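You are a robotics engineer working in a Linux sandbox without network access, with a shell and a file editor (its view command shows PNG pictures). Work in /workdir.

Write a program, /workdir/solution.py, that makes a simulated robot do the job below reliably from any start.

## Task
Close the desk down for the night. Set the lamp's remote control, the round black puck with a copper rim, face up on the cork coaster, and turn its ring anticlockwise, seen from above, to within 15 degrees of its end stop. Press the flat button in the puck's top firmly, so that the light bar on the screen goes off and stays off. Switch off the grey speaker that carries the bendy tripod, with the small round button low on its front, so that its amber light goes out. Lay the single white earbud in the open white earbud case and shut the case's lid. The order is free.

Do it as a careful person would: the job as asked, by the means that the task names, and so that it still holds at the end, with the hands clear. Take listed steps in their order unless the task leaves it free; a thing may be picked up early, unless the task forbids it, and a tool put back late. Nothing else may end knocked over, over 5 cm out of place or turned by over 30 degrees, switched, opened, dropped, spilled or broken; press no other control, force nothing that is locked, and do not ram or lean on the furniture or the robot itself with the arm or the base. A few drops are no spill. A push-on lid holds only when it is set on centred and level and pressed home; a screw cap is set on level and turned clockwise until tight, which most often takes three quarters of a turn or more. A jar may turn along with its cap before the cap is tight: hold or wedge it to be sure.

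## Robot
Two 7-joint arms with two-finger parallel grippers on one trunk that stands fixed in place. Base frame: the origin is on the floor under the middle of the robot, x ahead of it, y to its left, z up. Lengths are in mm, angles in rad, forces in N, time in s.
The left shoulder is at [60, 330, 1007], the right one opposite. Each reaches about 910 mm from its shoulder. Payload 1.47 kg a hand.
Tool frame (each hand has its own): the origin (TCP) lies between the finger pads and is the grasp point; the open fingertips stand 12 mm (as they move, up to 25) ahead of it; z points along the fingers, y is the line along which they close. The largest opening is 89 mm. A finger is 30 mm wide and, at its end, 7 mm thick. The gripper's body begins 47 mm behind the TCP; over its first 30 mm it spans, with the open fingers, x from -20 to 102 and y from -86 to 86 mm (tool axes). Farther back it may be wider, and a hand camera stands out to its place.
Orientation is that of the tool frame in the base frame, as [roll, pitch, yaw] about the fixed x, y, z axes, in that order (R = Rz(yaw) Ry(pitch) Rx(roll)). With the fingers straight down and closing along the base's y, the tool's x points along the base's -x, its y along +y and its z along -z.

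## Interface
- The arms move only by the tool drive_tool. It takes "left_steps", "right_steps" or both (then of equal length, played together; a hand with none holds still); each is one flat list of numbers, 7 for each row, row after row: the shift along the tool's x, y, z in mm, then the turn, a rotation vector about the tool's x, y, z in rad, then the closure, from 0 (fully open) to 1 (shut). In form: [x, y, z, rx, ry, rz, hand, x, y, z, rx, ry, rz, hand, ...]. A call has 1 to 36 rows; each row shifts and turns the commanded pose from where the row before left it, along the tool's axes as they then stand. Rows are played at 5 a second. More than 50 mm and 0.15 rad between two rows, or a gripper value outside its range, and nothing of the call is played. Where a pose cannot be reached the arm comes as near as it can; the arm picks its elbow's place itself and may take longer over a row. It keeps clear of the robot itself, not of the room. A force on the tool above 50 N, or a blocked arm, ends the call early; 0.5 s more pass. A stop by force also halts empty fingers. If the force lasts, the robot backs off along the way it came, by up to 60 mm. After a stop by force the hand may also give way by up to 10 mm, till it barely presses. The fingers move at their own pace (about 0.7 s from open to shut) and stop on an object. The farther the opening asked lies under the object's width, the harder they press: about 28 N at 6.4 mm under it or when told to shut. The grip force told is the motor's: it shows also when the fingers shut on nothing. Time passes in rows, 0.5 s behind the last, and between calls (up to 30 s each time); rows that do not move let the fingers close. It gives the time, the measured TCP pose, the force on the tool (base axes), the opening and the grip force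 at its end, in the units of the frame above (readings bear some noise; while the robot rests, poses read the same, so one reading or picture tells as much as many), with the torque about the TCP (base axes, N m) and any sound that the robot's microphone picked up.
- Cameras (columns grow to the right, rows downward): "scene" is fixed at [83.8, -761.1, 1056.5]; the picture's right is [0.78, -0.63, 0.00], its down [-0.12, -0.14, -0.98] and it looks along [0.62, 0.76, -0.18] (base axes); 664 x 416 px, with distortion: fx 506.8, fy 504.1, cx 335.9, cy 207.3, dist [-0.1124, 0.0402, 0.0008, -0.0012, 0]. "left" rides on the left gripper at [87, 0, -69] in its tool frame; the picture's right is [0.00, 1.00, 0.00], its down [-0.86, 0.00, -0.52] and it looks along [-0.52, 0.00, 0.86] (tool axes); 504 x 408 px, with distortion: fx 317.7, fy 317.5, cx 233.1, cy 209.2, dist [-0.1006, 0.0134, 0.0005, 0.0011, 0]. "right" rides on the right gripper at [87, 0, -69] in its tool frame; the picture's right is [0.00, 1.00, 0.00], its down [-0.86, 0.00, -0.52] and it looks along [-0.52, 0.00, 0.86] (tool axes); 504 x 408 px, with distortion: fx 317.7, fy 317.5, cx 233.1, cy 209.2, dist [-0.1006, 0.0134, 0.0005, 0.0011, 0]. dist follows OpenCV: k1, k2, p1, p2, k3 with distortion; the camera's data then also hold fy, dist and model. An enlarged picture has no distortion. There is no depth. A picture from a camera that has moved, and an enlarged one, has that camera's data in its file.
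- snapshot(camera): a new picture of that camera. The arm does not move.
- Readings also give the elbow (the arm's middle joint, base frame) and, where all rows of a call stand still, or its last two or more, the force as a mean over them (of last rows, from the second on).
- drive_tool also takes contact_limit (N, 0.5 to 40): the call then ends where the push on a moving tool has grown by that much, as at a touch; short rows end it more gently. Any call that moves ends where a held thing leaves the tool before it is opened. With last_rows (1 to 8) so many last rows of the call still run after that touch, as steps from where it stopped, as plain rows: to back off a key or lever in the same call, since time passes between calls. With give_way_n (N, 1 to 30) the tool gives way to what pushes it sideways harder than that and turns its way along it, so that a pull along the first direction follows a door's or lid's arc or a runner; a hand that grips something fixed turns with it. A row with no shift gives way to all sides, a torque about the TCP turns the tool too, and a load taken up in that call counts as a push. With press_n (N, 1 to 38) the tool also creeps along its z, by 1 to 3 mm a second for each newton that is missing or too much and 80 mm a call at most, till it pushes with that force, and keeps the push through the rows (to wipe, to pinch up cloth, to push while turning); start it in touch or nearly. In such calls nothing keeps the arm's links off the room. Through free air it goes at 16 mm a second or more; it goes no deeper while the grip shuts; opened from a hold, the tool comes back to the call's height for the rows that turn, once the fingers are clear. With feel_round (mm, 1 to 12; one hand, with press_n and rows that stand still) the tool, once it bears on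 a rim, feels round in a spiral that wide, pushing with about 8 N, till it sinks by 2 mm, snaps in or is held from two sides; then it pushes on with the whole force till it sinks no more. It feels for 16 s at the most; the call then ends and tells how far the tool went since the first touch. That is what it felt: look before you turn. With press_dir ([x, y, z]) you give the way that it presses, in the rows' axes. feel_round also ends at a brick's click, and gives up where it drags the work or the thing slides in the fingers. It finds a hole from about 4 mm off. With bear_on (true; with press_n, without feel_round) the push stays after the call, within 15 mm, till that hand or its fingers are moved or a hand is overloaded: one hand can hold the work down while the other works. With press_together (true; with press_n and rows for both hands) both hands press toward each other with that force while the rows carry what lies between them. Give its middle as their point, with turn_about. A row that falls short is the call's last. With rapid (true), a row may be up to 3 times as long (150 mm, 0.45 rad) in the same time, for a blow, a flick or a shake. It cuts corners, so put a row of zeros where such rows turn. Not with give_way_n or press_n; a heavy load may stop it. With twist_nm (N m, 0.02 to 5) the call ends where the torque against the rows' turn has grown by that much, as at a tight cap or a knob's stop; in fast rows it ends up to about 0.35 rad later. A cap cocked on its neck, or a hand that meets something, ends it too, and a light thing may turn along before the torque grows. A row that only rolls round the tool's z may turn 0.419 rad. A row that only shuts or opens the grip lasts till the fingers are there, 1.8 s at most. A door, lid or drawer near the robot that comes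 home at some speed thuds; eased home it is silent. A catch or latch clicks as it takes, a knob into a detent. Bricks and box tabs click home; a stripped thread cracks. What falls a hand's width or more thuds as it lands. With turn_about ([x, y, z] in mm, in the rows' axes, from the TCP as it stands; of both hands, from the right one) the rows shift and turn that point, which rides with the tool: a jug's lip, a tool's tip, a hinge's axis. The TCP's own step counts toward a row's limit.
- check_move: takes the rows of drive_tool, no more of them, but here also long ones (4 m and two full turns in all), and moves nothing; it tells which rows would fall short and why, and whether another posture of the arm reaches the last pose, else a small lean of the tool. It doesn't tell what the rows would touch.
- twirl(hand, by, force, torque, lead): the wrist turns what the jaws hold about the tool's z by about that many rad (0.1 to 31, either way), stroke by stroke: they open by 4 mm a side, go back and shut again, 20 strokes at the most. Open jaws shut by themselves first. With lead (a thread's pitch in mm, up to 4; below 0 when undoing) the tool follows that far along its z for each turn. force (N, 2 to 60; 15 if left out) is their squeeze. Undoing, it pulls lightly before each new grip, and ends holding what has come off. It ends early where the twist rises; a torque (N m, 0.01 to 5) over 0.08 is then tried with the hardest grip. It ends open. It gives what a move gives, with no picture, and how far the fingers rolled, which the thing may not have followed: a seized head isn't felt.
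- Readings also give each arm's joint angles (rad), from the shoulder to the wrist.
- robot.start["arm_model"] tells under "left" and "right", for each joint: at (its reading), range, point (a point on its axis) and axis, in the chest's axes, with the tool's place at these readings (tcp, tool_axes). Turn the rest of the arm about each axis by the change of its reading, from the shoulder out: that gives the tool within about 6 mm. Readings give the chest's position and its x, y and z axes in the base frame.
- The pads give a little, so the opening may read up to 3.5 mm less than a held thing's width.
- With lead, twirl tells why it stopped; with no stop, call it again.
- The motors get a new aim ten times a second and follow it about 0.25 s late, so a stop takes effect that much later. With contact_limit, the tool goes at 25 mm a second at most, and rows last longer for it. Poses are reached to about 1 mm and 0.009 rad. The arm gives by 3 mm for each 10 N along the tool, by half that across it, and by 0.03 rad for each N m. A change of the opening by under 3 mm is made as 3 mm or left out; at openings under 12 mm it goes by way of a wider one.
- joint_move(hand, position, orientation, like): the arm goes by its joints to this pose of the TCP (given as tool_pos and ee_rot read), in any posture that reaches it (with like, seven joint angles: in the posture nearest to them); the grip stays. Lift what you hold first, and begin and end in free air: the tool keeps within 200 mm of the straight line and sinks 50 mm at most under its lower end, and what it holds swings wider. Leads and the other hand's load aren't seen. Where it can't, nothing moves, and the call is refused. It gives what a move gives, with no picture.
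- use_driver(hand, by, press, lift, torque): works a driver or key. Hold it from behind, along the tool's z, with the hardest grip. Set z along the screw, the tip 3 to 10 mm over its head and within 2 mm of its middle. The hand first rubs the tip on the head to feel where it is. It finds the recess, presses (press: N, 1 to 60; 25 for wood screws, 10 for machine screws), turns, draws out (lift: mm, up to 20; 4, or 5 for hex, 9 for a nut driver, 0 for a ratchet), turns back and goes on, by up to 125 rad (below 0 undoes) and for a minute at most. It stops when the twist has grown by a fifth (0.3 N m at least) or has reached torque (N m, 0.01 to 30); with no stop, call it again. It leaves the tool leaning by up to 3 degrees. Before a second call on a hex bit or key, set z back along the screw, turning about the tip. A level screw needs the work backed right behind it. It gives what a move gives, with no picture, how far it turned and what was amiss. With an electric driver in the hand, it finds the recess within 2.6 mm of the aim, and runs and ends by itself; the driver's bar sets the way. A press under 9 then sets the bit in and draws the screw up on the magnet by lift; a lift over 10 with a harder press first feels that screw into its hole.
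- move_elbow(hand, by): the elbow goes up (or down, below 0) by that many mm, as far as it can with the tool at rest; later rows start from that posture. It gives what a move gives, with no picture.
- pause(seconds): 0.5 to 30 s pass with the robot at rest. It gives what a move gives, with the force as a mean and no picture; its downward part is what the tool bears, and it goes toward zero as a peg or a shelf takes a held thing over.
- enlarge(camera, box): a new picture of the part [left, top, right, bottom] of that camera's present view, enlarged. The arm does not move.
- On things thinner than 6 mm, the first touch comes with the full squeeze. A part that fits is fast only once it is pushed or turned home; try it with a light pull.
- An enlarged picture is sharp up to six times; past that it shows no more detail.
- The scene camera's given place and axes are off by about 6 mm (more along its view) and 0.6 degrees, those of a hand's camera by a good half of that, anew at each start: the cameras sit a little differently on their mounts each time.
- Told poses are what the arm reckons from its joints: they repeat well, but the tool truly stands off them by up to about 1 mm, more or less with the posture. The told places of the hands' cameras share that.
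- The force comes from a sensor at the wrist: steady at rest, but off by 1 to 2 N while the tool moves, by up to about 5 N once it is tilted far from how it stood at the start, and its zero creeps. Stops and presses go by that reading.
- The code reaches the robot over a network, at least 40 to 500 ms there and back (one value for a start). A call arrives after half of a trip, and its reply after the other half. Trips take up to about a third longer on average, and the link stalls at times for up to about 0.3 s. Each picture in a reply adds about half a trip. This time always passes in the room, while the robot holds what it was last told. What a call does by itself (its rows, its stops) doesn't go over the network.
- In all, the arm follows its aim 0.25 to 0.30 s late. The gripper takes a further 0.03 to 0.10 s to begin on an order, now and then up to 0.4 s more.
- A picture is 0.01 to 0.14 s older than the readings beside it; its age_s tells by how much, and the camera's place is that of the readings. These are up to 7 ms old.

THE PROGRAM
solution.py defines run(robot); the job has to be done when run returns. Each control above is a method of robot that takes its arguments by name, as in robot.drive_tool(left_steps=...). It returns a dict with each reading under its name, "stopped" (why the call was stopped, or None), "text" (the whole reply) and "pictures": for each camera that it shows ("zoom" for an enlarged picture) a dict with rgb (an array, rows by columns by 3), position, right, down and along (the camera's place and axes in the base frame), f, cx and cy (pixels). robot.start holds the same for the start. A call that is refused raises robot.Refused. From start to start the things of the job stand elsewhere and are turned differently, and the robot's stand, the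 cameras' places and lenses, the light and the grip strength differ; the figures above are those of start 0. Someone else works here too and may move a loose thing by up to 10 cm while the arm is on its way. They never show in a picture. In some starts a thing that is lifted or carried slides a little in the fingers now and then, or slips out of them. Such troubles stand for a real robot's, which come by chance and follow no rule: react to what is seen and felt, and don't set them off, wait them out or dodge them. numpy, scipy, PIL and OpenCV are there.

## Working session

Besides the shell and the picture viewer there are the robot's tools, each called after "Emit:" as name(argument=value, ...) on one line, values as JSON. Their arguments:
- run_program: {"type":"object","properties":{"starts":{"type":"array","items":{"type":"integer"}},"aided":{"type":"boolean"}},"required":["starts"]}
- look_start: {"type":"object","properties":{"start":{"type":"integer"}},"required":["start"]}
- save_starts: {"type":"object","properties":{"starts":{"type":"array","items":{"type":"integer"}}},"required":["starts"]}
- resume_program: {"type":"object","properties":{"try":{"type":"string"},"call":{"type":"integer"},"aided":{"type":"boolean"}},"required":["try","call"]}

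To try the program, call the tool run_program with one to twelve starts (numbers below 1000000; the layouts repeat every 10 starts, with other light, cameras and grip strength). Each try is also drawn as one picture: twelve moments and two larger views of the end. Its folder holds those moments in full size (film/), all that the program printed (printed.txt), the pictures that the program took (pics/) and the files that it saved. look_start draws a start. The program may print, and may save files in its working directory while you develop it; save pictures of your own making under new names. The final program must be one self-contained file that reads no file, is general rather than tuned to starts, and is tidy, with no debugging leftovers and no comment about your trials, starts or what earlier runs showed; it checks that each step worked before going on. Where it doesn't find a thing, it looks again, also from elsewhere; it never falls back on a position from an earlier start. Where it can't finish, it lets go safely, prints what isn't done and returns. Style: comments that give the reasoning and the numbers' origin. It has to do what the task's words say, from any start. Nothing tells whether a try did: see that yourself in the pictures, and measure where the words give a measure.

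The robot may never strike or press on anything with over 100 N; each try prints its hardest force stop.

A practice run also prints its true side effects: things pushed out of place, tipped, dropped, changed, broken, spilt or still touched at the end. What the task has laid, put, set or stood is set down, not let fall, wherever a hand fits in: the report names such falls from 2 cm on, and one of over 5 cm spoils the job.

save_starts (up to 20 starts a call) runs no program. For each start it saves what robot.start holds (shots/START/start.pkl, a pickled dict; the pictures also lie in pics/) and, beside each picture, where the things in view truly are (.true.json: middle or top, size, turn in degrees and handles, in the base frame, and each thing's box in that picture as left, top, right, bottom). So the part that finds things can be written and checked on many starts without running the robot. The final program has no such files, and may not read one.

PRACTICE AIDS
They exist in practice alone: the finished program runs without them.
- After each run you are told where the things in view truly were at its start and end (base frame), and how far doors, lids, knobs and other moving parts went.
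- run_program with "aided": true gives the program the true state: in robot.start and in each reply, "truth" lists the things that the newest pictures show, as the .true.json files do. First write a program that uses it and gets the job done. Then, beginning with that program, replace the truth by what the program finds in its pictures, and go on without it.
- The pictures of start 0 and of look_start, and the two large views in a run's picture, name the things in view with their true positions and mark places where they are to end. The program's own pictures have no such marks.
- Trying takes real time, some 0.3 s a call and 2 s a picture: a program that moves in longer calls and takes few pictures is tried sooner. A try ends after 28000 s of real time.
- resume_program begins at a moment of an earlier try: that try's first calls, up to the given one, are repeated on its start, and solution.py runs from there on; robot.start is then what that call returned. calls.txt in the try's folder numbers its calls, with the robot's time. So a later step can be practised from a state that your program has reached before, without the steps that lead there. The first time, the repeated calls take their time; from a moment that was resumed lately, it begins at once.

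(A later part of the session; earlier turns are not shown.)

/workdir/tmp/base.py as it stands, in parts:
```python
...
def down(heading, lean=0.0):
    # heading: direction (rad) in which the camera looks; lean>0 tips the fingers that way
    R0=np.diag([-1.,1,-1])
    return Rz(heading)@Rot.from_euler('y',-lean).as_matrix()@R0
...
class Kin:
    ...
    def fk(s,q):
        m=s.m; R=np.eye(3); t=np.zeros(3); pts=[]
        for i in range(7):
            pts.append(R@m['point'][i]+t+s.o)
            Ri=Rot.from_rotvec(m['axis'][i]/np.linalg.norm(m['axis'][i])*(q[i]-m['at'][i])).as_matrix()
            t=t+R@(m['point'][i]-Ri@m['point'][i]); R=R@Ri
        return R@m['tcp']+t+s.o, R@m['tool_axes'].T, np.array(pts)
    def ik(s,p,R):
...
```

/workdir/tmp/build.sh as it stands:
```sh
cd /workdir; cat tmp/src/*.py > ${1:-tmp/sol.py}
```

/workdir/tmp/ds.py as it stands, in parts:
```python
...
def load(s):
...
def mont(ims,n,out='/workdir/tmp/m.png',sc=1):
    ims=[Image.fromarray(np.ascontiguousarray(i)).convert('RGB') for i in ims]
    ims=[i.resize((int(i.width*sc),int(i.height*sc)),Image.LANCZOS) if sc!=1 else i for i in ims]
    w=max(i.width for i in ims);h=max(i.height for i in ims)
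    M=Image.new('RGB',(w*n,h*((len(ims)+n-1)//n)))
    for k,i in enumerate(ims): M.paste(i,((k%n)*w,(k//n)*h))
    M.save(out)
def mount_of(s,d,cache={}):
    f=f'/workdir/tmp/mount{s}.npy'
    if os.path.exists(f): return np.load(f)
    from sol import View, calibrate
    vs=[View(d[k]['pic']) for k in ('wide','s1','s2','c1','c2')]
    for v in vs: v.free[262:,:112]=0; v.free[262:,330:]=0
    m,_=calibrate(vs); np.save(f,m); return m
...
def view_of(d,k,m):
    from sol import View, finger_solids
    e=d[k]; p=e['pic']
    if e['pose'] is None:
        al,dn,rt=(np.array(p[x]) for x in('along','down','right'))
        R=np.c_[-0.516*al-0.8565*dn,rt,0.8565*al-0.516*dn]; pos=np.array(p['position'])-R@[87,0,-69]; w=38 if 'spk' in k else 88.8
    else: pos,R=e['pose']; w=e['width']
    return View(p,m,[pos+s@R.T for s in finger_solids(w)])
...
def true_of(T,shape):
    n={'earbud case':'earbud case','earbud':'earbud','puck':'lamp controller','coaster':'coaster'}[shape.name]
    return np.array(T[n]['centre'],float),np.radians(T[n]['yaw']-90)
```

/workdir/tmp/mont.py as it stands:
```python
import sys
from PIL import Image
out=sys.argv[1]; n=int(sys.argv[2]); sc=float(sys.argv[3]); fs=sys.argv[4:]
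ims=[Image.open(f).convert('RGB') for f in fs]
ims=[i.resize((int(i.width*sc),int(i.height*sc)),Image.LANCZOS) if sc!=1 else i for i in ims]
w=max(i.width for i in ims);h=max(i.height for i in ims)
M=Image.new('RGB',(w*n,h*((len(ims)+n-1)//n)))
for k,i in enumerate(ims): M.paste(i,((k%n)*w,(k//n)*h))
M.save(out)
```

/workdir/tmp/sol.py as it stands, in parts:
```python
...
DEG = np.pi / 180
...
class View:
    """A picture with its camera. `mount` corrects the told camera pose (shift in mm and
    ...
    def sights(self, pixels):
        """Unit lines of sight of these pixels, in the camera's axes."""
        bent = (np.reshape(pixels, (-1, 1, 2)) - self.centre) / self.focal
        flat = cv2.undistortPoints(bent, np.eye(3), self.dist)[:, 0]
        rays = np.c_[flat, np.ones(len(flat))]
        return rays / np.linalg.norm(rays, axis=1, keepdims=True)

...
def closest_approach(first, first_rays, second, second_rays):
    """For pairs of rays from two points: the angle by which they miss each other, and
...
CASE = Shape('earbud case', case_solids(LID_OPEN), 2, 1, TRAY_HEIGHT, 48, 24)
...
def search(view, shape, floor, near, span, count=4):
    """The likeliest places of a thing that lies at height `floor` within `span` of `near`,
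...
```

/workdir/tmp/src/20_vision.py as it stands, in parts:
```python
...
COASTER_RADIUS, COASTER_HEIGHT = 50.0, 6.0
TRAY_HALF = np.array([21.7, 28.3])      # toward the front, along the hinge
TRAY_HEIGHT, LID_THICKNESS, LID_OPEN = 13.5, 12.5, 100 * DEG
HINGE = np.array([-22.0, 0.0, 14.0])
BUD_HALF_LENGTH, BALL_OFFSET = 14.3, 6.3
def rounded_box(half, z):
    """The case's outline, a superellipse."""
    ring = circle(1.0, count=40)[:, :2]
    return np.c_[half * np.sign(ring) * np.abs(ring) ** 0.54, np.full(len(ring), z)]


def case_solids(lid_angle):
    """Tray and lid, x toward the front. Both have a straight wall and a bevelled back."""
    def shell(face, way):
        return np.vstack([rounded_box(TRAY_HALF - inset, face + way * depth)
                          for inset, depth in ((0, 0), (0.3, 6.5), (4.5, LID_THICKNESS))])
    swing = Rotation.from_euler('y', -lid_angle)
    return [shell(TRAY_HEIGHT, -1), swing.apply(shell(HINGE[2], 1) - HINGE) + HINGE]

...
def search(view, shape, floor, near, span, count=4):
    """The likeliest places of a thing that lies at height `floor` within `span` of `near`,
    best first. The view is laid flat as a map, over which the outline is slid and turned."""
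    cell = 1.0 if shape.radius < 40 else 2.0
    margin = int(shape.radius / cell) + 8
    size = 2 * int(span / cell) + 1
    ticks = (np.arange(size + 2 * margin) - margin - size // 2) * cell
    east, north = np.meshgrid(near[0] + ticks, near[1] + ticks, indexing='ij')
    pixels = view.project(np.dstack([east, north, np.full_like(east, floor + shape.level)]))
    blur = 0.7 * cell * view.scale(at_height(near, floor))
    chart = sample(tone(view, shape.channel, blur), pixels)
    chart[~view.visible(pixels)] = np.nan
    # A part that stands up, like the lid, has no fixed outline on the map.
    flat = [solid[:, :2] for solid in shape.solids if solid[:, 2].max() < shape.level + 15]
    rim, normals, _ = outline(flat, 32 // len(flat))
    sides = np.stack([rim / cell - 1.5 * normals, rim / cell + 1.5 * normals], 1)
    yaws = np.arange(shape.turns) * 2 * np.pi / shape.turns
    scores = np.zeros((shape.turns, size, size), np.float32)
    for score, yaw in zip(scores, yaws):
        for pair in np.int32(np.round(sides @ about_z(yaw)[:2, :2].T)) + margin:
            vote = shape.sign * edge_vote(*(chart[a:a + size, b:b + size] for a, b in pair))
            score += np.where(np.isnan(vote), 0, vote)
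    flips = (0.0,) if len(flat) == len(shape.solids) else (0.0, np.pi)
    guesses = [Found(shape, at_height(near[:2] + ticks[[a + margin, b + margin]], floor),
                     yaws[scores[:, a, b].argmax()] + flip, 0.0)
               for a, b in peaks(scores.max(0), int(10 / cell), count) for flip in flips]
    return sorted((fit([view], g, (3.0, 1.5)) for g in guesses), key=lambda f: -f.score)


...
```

View /workdir/tmp/m.png

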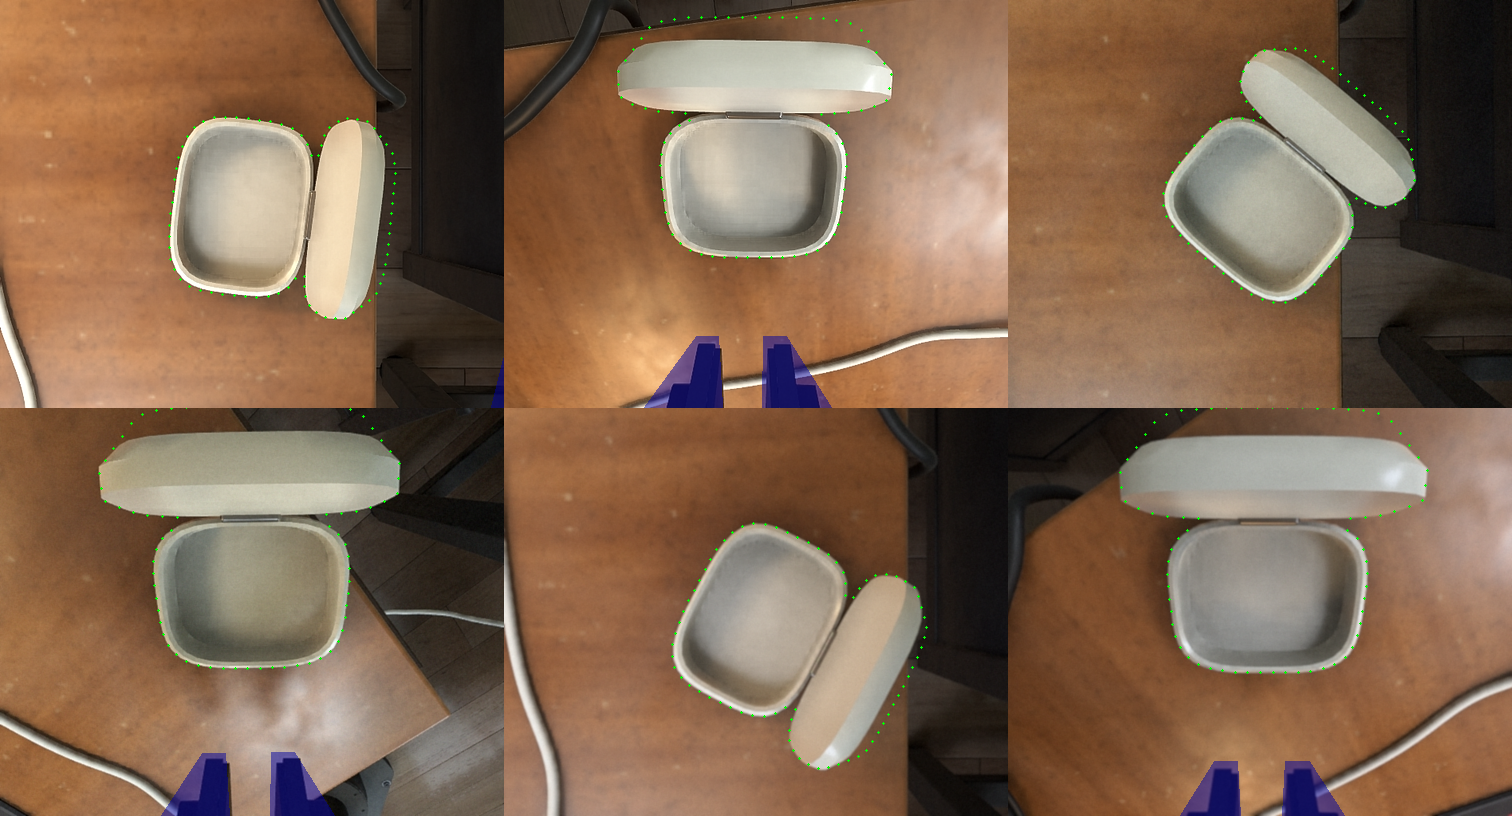

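```bash
cd /workdir/tmp; sed -i 's/^p=np.array(\[21.7.*\]); st=/p=np.array([22,28.4,.56,-22,14,1,4.5,22,28.3,.1,5,3,9,0]); st=/' t5.py; python t5.py; python - <<'E'
from ds import *
from sol import *
d=load(26); m=mount_of(26,d); v=view_of(d,'s1',m); T=d['spk']['truth']
print(true_of(T,CASE)); 
for f in search(v,CASE,760,v.position+v.axes[:,2]*360,260,6): print(np.round(f.position),round(f.yaw,2),round(f.score,2))
E
```

```text
0.903 [ 22.3   28.4    0.56 -22.    13.5    1.     4.5   21.5   28.3   -0.4
   5.     3.     9.     0.  ]
0.914 [ 22.3   28.61   0.56 -22.    13.5    1.35   4.5   21.85  28.3   -0.4
   5.     3.7    9.     0.35]
0.915 [ 22.3   28.61   0.56 -22.    13.5    1.35   4.5   22.1   28.3   -0.4
   5.     3.7    9.     0.35]
0.915 [ 22.3   28.61   0.56 -22.    13.5    1.52   4.5   22.1   28.3   -0.4
   5.     3.7    9.     0.35]
(array([ 694., -369.,  767.]), np.float64(0.4188790204786391))
[ 832. -134.  760.] 1.83 0.45
[ 689. -365.  760.] 1.91 0.42
[ 831. -134.  760.] -0.99 0.39
[753. -81. 760.] 1.88 0.32
[ 528. -567.  760.] 0.02 0.32
[ 528. -567.  760.] 0.01 0.32
[ 529. -567.  760.] -3.11 0.26
[753. -80. 760.] -1.34 0.25
[ 755. -108.  760.] -1.56 0.25
[ 687. -363.  760.] -0.83 0.24
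[ 755. -109.  760.] 1.59 0.21
[ 530. -581.  760.] -3.08 0.2
```

```bash
cd /workdir; python - <<'E'
p='/workdir/tmp/src/20_vision.py'; s=open(p).read()
s=s.replace('''TRAY_HALF = np.array([21.7, 28.3])      # toward the front, along the hinge
TRAY_HEIGHT, LID_THICKNESS, LID_OPEN = 13.5, 12.5, 100 * DEG
HINGE = np.array([-22.0, 0.0, 14.0])''','''TRAY_HALF = np.array([22.2, 28.5])      # toward the front, along the hinge
TRAY_HEIGHT, LID_THICKNESS, LID_OPEN = 13.5, 9.0, 100 * DEG
HINGE = np.array([-22.0, 0.0, TRAY_HEIGHT])''')
s=s.replace('** 0.54','** 0.56')
s=s.replace('''    def shell(face, way):
        return np.vstack([rounded_box(TRAY_HALF - inset, face + way * depth)
                          for inset, depth in ((0, 0), (0.3, 6.5), (4.5, LID_THICKNESS))])
    swing = Rotation.from_euler('y', -lid_angle)
    return [shell(TRAY_HEIGHT, -1), swing.apply(shell(HINGE[2], 1) - HINGE) + HINGE]''','''    def shell(*layers):
        return np.vstack([rounded_box(TRAY_HALF - inset, TRAY_HEIGHT + z) for inset, z in layers])
    lid = shell((0, 0.3), (0, 5), (3.7, LID_THICKNESS))
    return [shell((0, 0), (1.5, -6.5), (4.5, -TRAY_HEIGHT)),
            Rotation.from_euler('y', -lid_angle).apply(lid - HINGE) + HINGE]''')
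s=s.replace("else (0.0, np.pi)","else np.arange(4) * np.pi / 2")
open(p,'w').write(s)
E
sh tmp/build.sh; cd tmp; python t3.py | cut -c1-75; python - <<'E'
import pickle,sys,numpy as np
from base import *
st=pickle.load(open('/workdir/shots/0/start.pkl','rb')); K=Kin(st)
print(np.round(K.m['point']),K.m['range'].T, K.m['tcp'])
for r in (640,680,700,720,740,760,780):
    az=np.radians(30); p=np.array([60+r*np.cos(az),-330+r*np.sin(az),805])
    out=[]
    for z in (805,900):
        p[2]=z; q,c=K.ik(p,down(az+np.pi)); out+=[np.round(q,2),round(np.linalg.norm(K.fk(q)[0]-p),1)]
    print(r,*out)
E
cd ..; python tmp/mont.py tmp/m.png 4 0.8 runs/012_start0/pics/{004,032,055,059}_left.png runs/013_start2{1,2,4,8}/pics/004_left.png; cat runs/012_start0/pics/004_left.json; grep -o '"name": "[^"]*\(light\|bar\|lamp\|monitor\|screen\|tripod\)[^}]*' shots/0/pics/000_scene.true.json shots/1/pics/000_scene.true.json | cut -c1-260
```

```text
20 | case *0.99 0.59 | case *0.99 0.50 >0.99 [-2.3  0.9] -0.1 | rbud *0.99 
21 | case *0.97 *0.97 | case *0.98 *0.98 >0.99 [-0.8 -0.7] 0.3 | rbud *0.92
22 | case *0.93 0.56 | case *0.96 *0.95 >0.97 [-0.7  0.6] 0.4 | rbud *0.95 
23 | case *0.96 0.58 | case *0.96 *0.96 >0.96 [-0.6 -0.3] 0.3 | rbud *0.99 
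24 | case *0.96 0.56 | case *0.98 0.47 >0.99 [-0.8 -0.6] -0.3 | rbud *0.98 
25 | case *0.93 *0.93 | case *0.96 0.48 >0.97 [ 0.6 -0.1] -0.1 | rbud *0.97
26 | case *0.97 0.62 | case *0.95 0.42 >0.94 [-0.8  0.2] 0.7 | rbud *0.95 0
27 | case *0.96 0.64 | case *0.96 0.50 >0.95 [-0.2  1.5] -0.3 | rbud *0.99 
28 | case *0.95 *0.95 | case *0.97 *0.97 >0.98 [0.4 0.4] 0.5 | rbud *0.91 0
29 | case *0.98 *0.98 | case *0.98 *0.98 >0.98 [-0.2 -0.4] 0.1 | rbud *0.99
[[  60. -330.    0.]
 [  60. -330.    0.]
 [  -4. -213.  261.]
 [  43. -228.  279.]
 [ 367. -362.  310.]
 [ 367. -362.  310.]
 [ 435. -395.  213.]] [[-3.05433 -2.02458 -3.05433 -0.05236 -3.05433 -1.65806 -3.05433]
 [ 3.05433  2.05949  3.05433  3.15905  3.05433  3.10669  3.05433]] [ 434.8 -394.9   63. ]
640 [ 0.52  0.75  0.    1.43  0.    0.96 -0.  ] 0.0 [ 0.52  0.65  0.    1.33  0.    1.17 -0.  ] 0.0
680 [ 0.52  0.92  0.    1.14  0.    1.09 -0.  ] 0.0 [ 0.52  0.84  0.    1.    0.    1.3  -0.  ] 0.0
700 [ 0.52  1.03 -0.    0.94 -0.    1.17 -0.  ] 0.0 [ 0.52  0.99 -0.    0.74 -0.    1.41 -0.  ] 0.0
720 [ 0.52  1.21 -0.    0.6  -0.    1.32 -0.  ] 0.0 [ 0.52  1.18  0.    0.4  -0.    1.55  0.  ] 7.1
740 [ 0.52  1.33  0.    0.4  -0.    1.4   0.  ] 11.9 [ 0.52  1.19  0.    0.4  -0.    1.52  0.  ] 21.0
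760 [ 0.52  1.33  0.    0.4  -0.    1.37  0.  ] 26.3 [ 0.52  1.19  0.    0.4  -0.    1.49  0.  ] 35.0
780 [ 0.52  1.34  0.    0.4  -0.    1.34  0.  ] 40.9 [ 0.52  1.2   0.    0.4  -0.    1.46  0.  ] 49.0
{"position": [450.8, 416.7, 1062.9], "right": [0.1749, 0.0014, 0.9846], "down": [-0.5094, -0.8557, 0.0917], "along": [0.8426, -0.5176, -0.1489], "f": 317.7, "cx": 233.1, "cy": 209.2, "fy": 317.5, "dist": [-0.1006, 0.0134, 0.0005, 0.0011, 0], "model": "radial", "age_s": 0.039}shots/0/pics/000_scene.true.json:"name": "lamp controller", "centre": [560.0, -120.0, 771.0], "size": [73.0, 73.0, 16.0], "yaw": -90.0, "tilt": 0, "foot_top_z": [763.0, 779.0], "box": [294, 274, 338, 290]
shots/0/pics/000_scene.true.json:"name": "lamp button", "centre": [560.0, -120.0, 794.0], "handles": [[560.0, -120.0, 796.0]], "moves": "slides", "axis": [0.0, 0.0, -1.0], "now": -0.0, "shut_open": [0.0, 2.0], "box": [307, 261, 326, 267]
shots/1/pics/000_scene.true.json:"name": "lamp controller", "centre": [647.0, -81.0, 771.0], "size": [73.0, 73.0, 16.0], "yaw": 1.0, "tilt": 0, "foot_top_z": [763.0, 779.0], "box": [287, 265, 326, 279]
shots/1/pics/000_scene.true.json:"name": "lamp button", "centre": [647.0, -81.0, 794.0], "handles": [[647.0, -81.0, 796.0]], "moves": "slides", "axis": [0.0, 0.0, -1.0], "now": -0.0, "shut_open": [0.0, 2.0], "box": [298, 252, 315, 259]
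```

View /workdir/tmp/m.png

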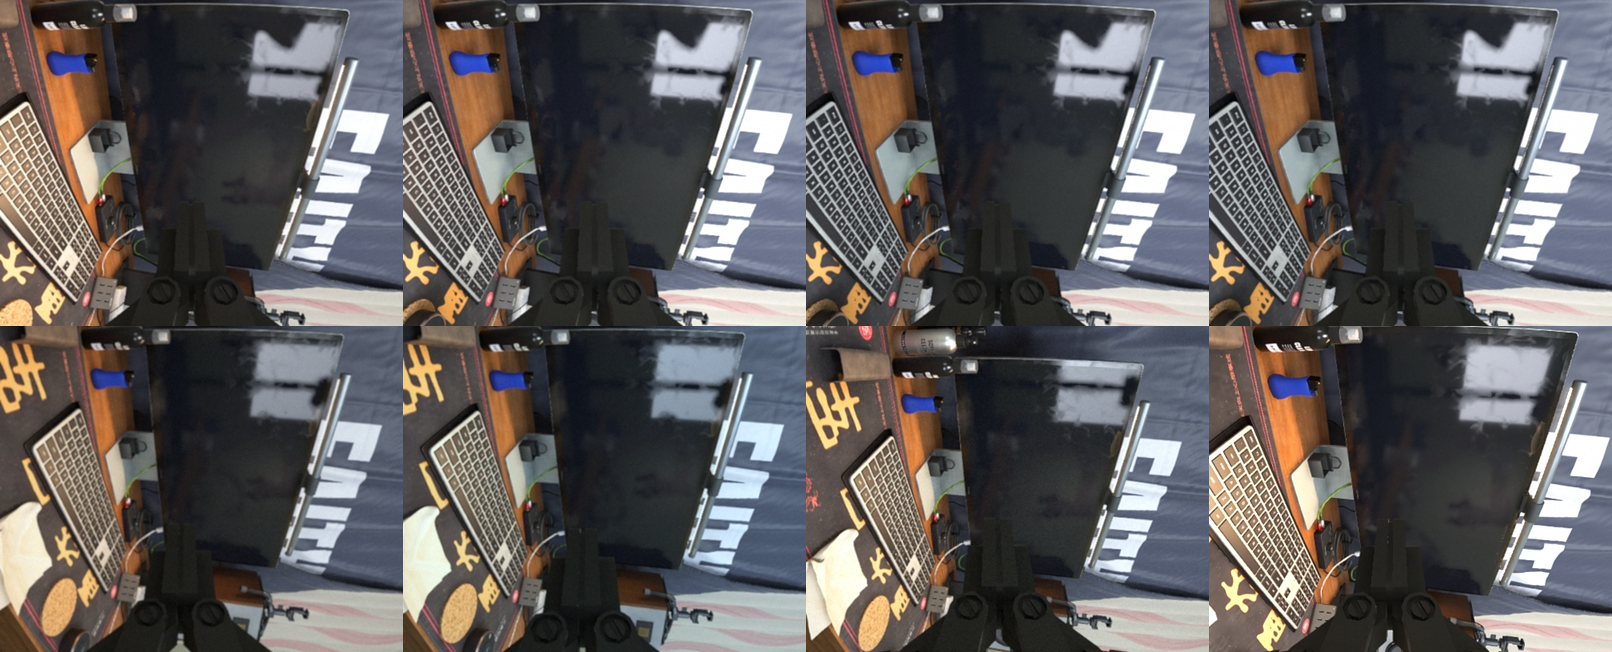

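```bash
cd /workdir/tmp; python - <<'E'
from ds import *
import cv2
P='/workdir/runs/012_start0/pics/'
ims=[np.rot90(np.array(Image.open(P+f'{k}_left.png').convert('RGB'))[50:350,320:480]) for k in('004','032','055')]
mont(ims,3,sc=1.7)
from sol import *
# triangulate the bar's left end from the two desk shifts
def ray(f,px):
    p=json.load(open(f+'.json')); p['rgb']=np.zeros((408,504,3)); v=View(p); return v.position,v.sights(px)@v.axes.T
a,ra=ray('/workdir/runs/013_start28/pics/004_left',[(1553-1209)/.8+22*0,(382-326)/.8])
a,ra=ray('/workdir/runs/013_start28/pics/004_left',[(1580-1209)/.8,(382-326)/.8])
b,rb=ray('/workdir/runs/013_start21/pics/004_left',[(346)/.8,(375-326)/.8])
print(closest_approach(a,ra,b-[100,0,0],rb))
a,ra=ray('/workdir/runs/013_start28/pics/004_left',[(1512-1209)/.8,(595-326)/.8])
b,rb=ray('/workdir/runs/013_start21/pics/004_left',[(289)/.8,(555-326)/.8])
print(closest_approach(a,ra,b-[100,0,0],rb))
E
```

```text
(array([-0.00174974]), array([[ 855.51104563,  378.58016601, 1225.58857185]]))
(array([-0.02009609]), array([[ 739.03409048,   62.76562296, 1177.53593374]]))
```

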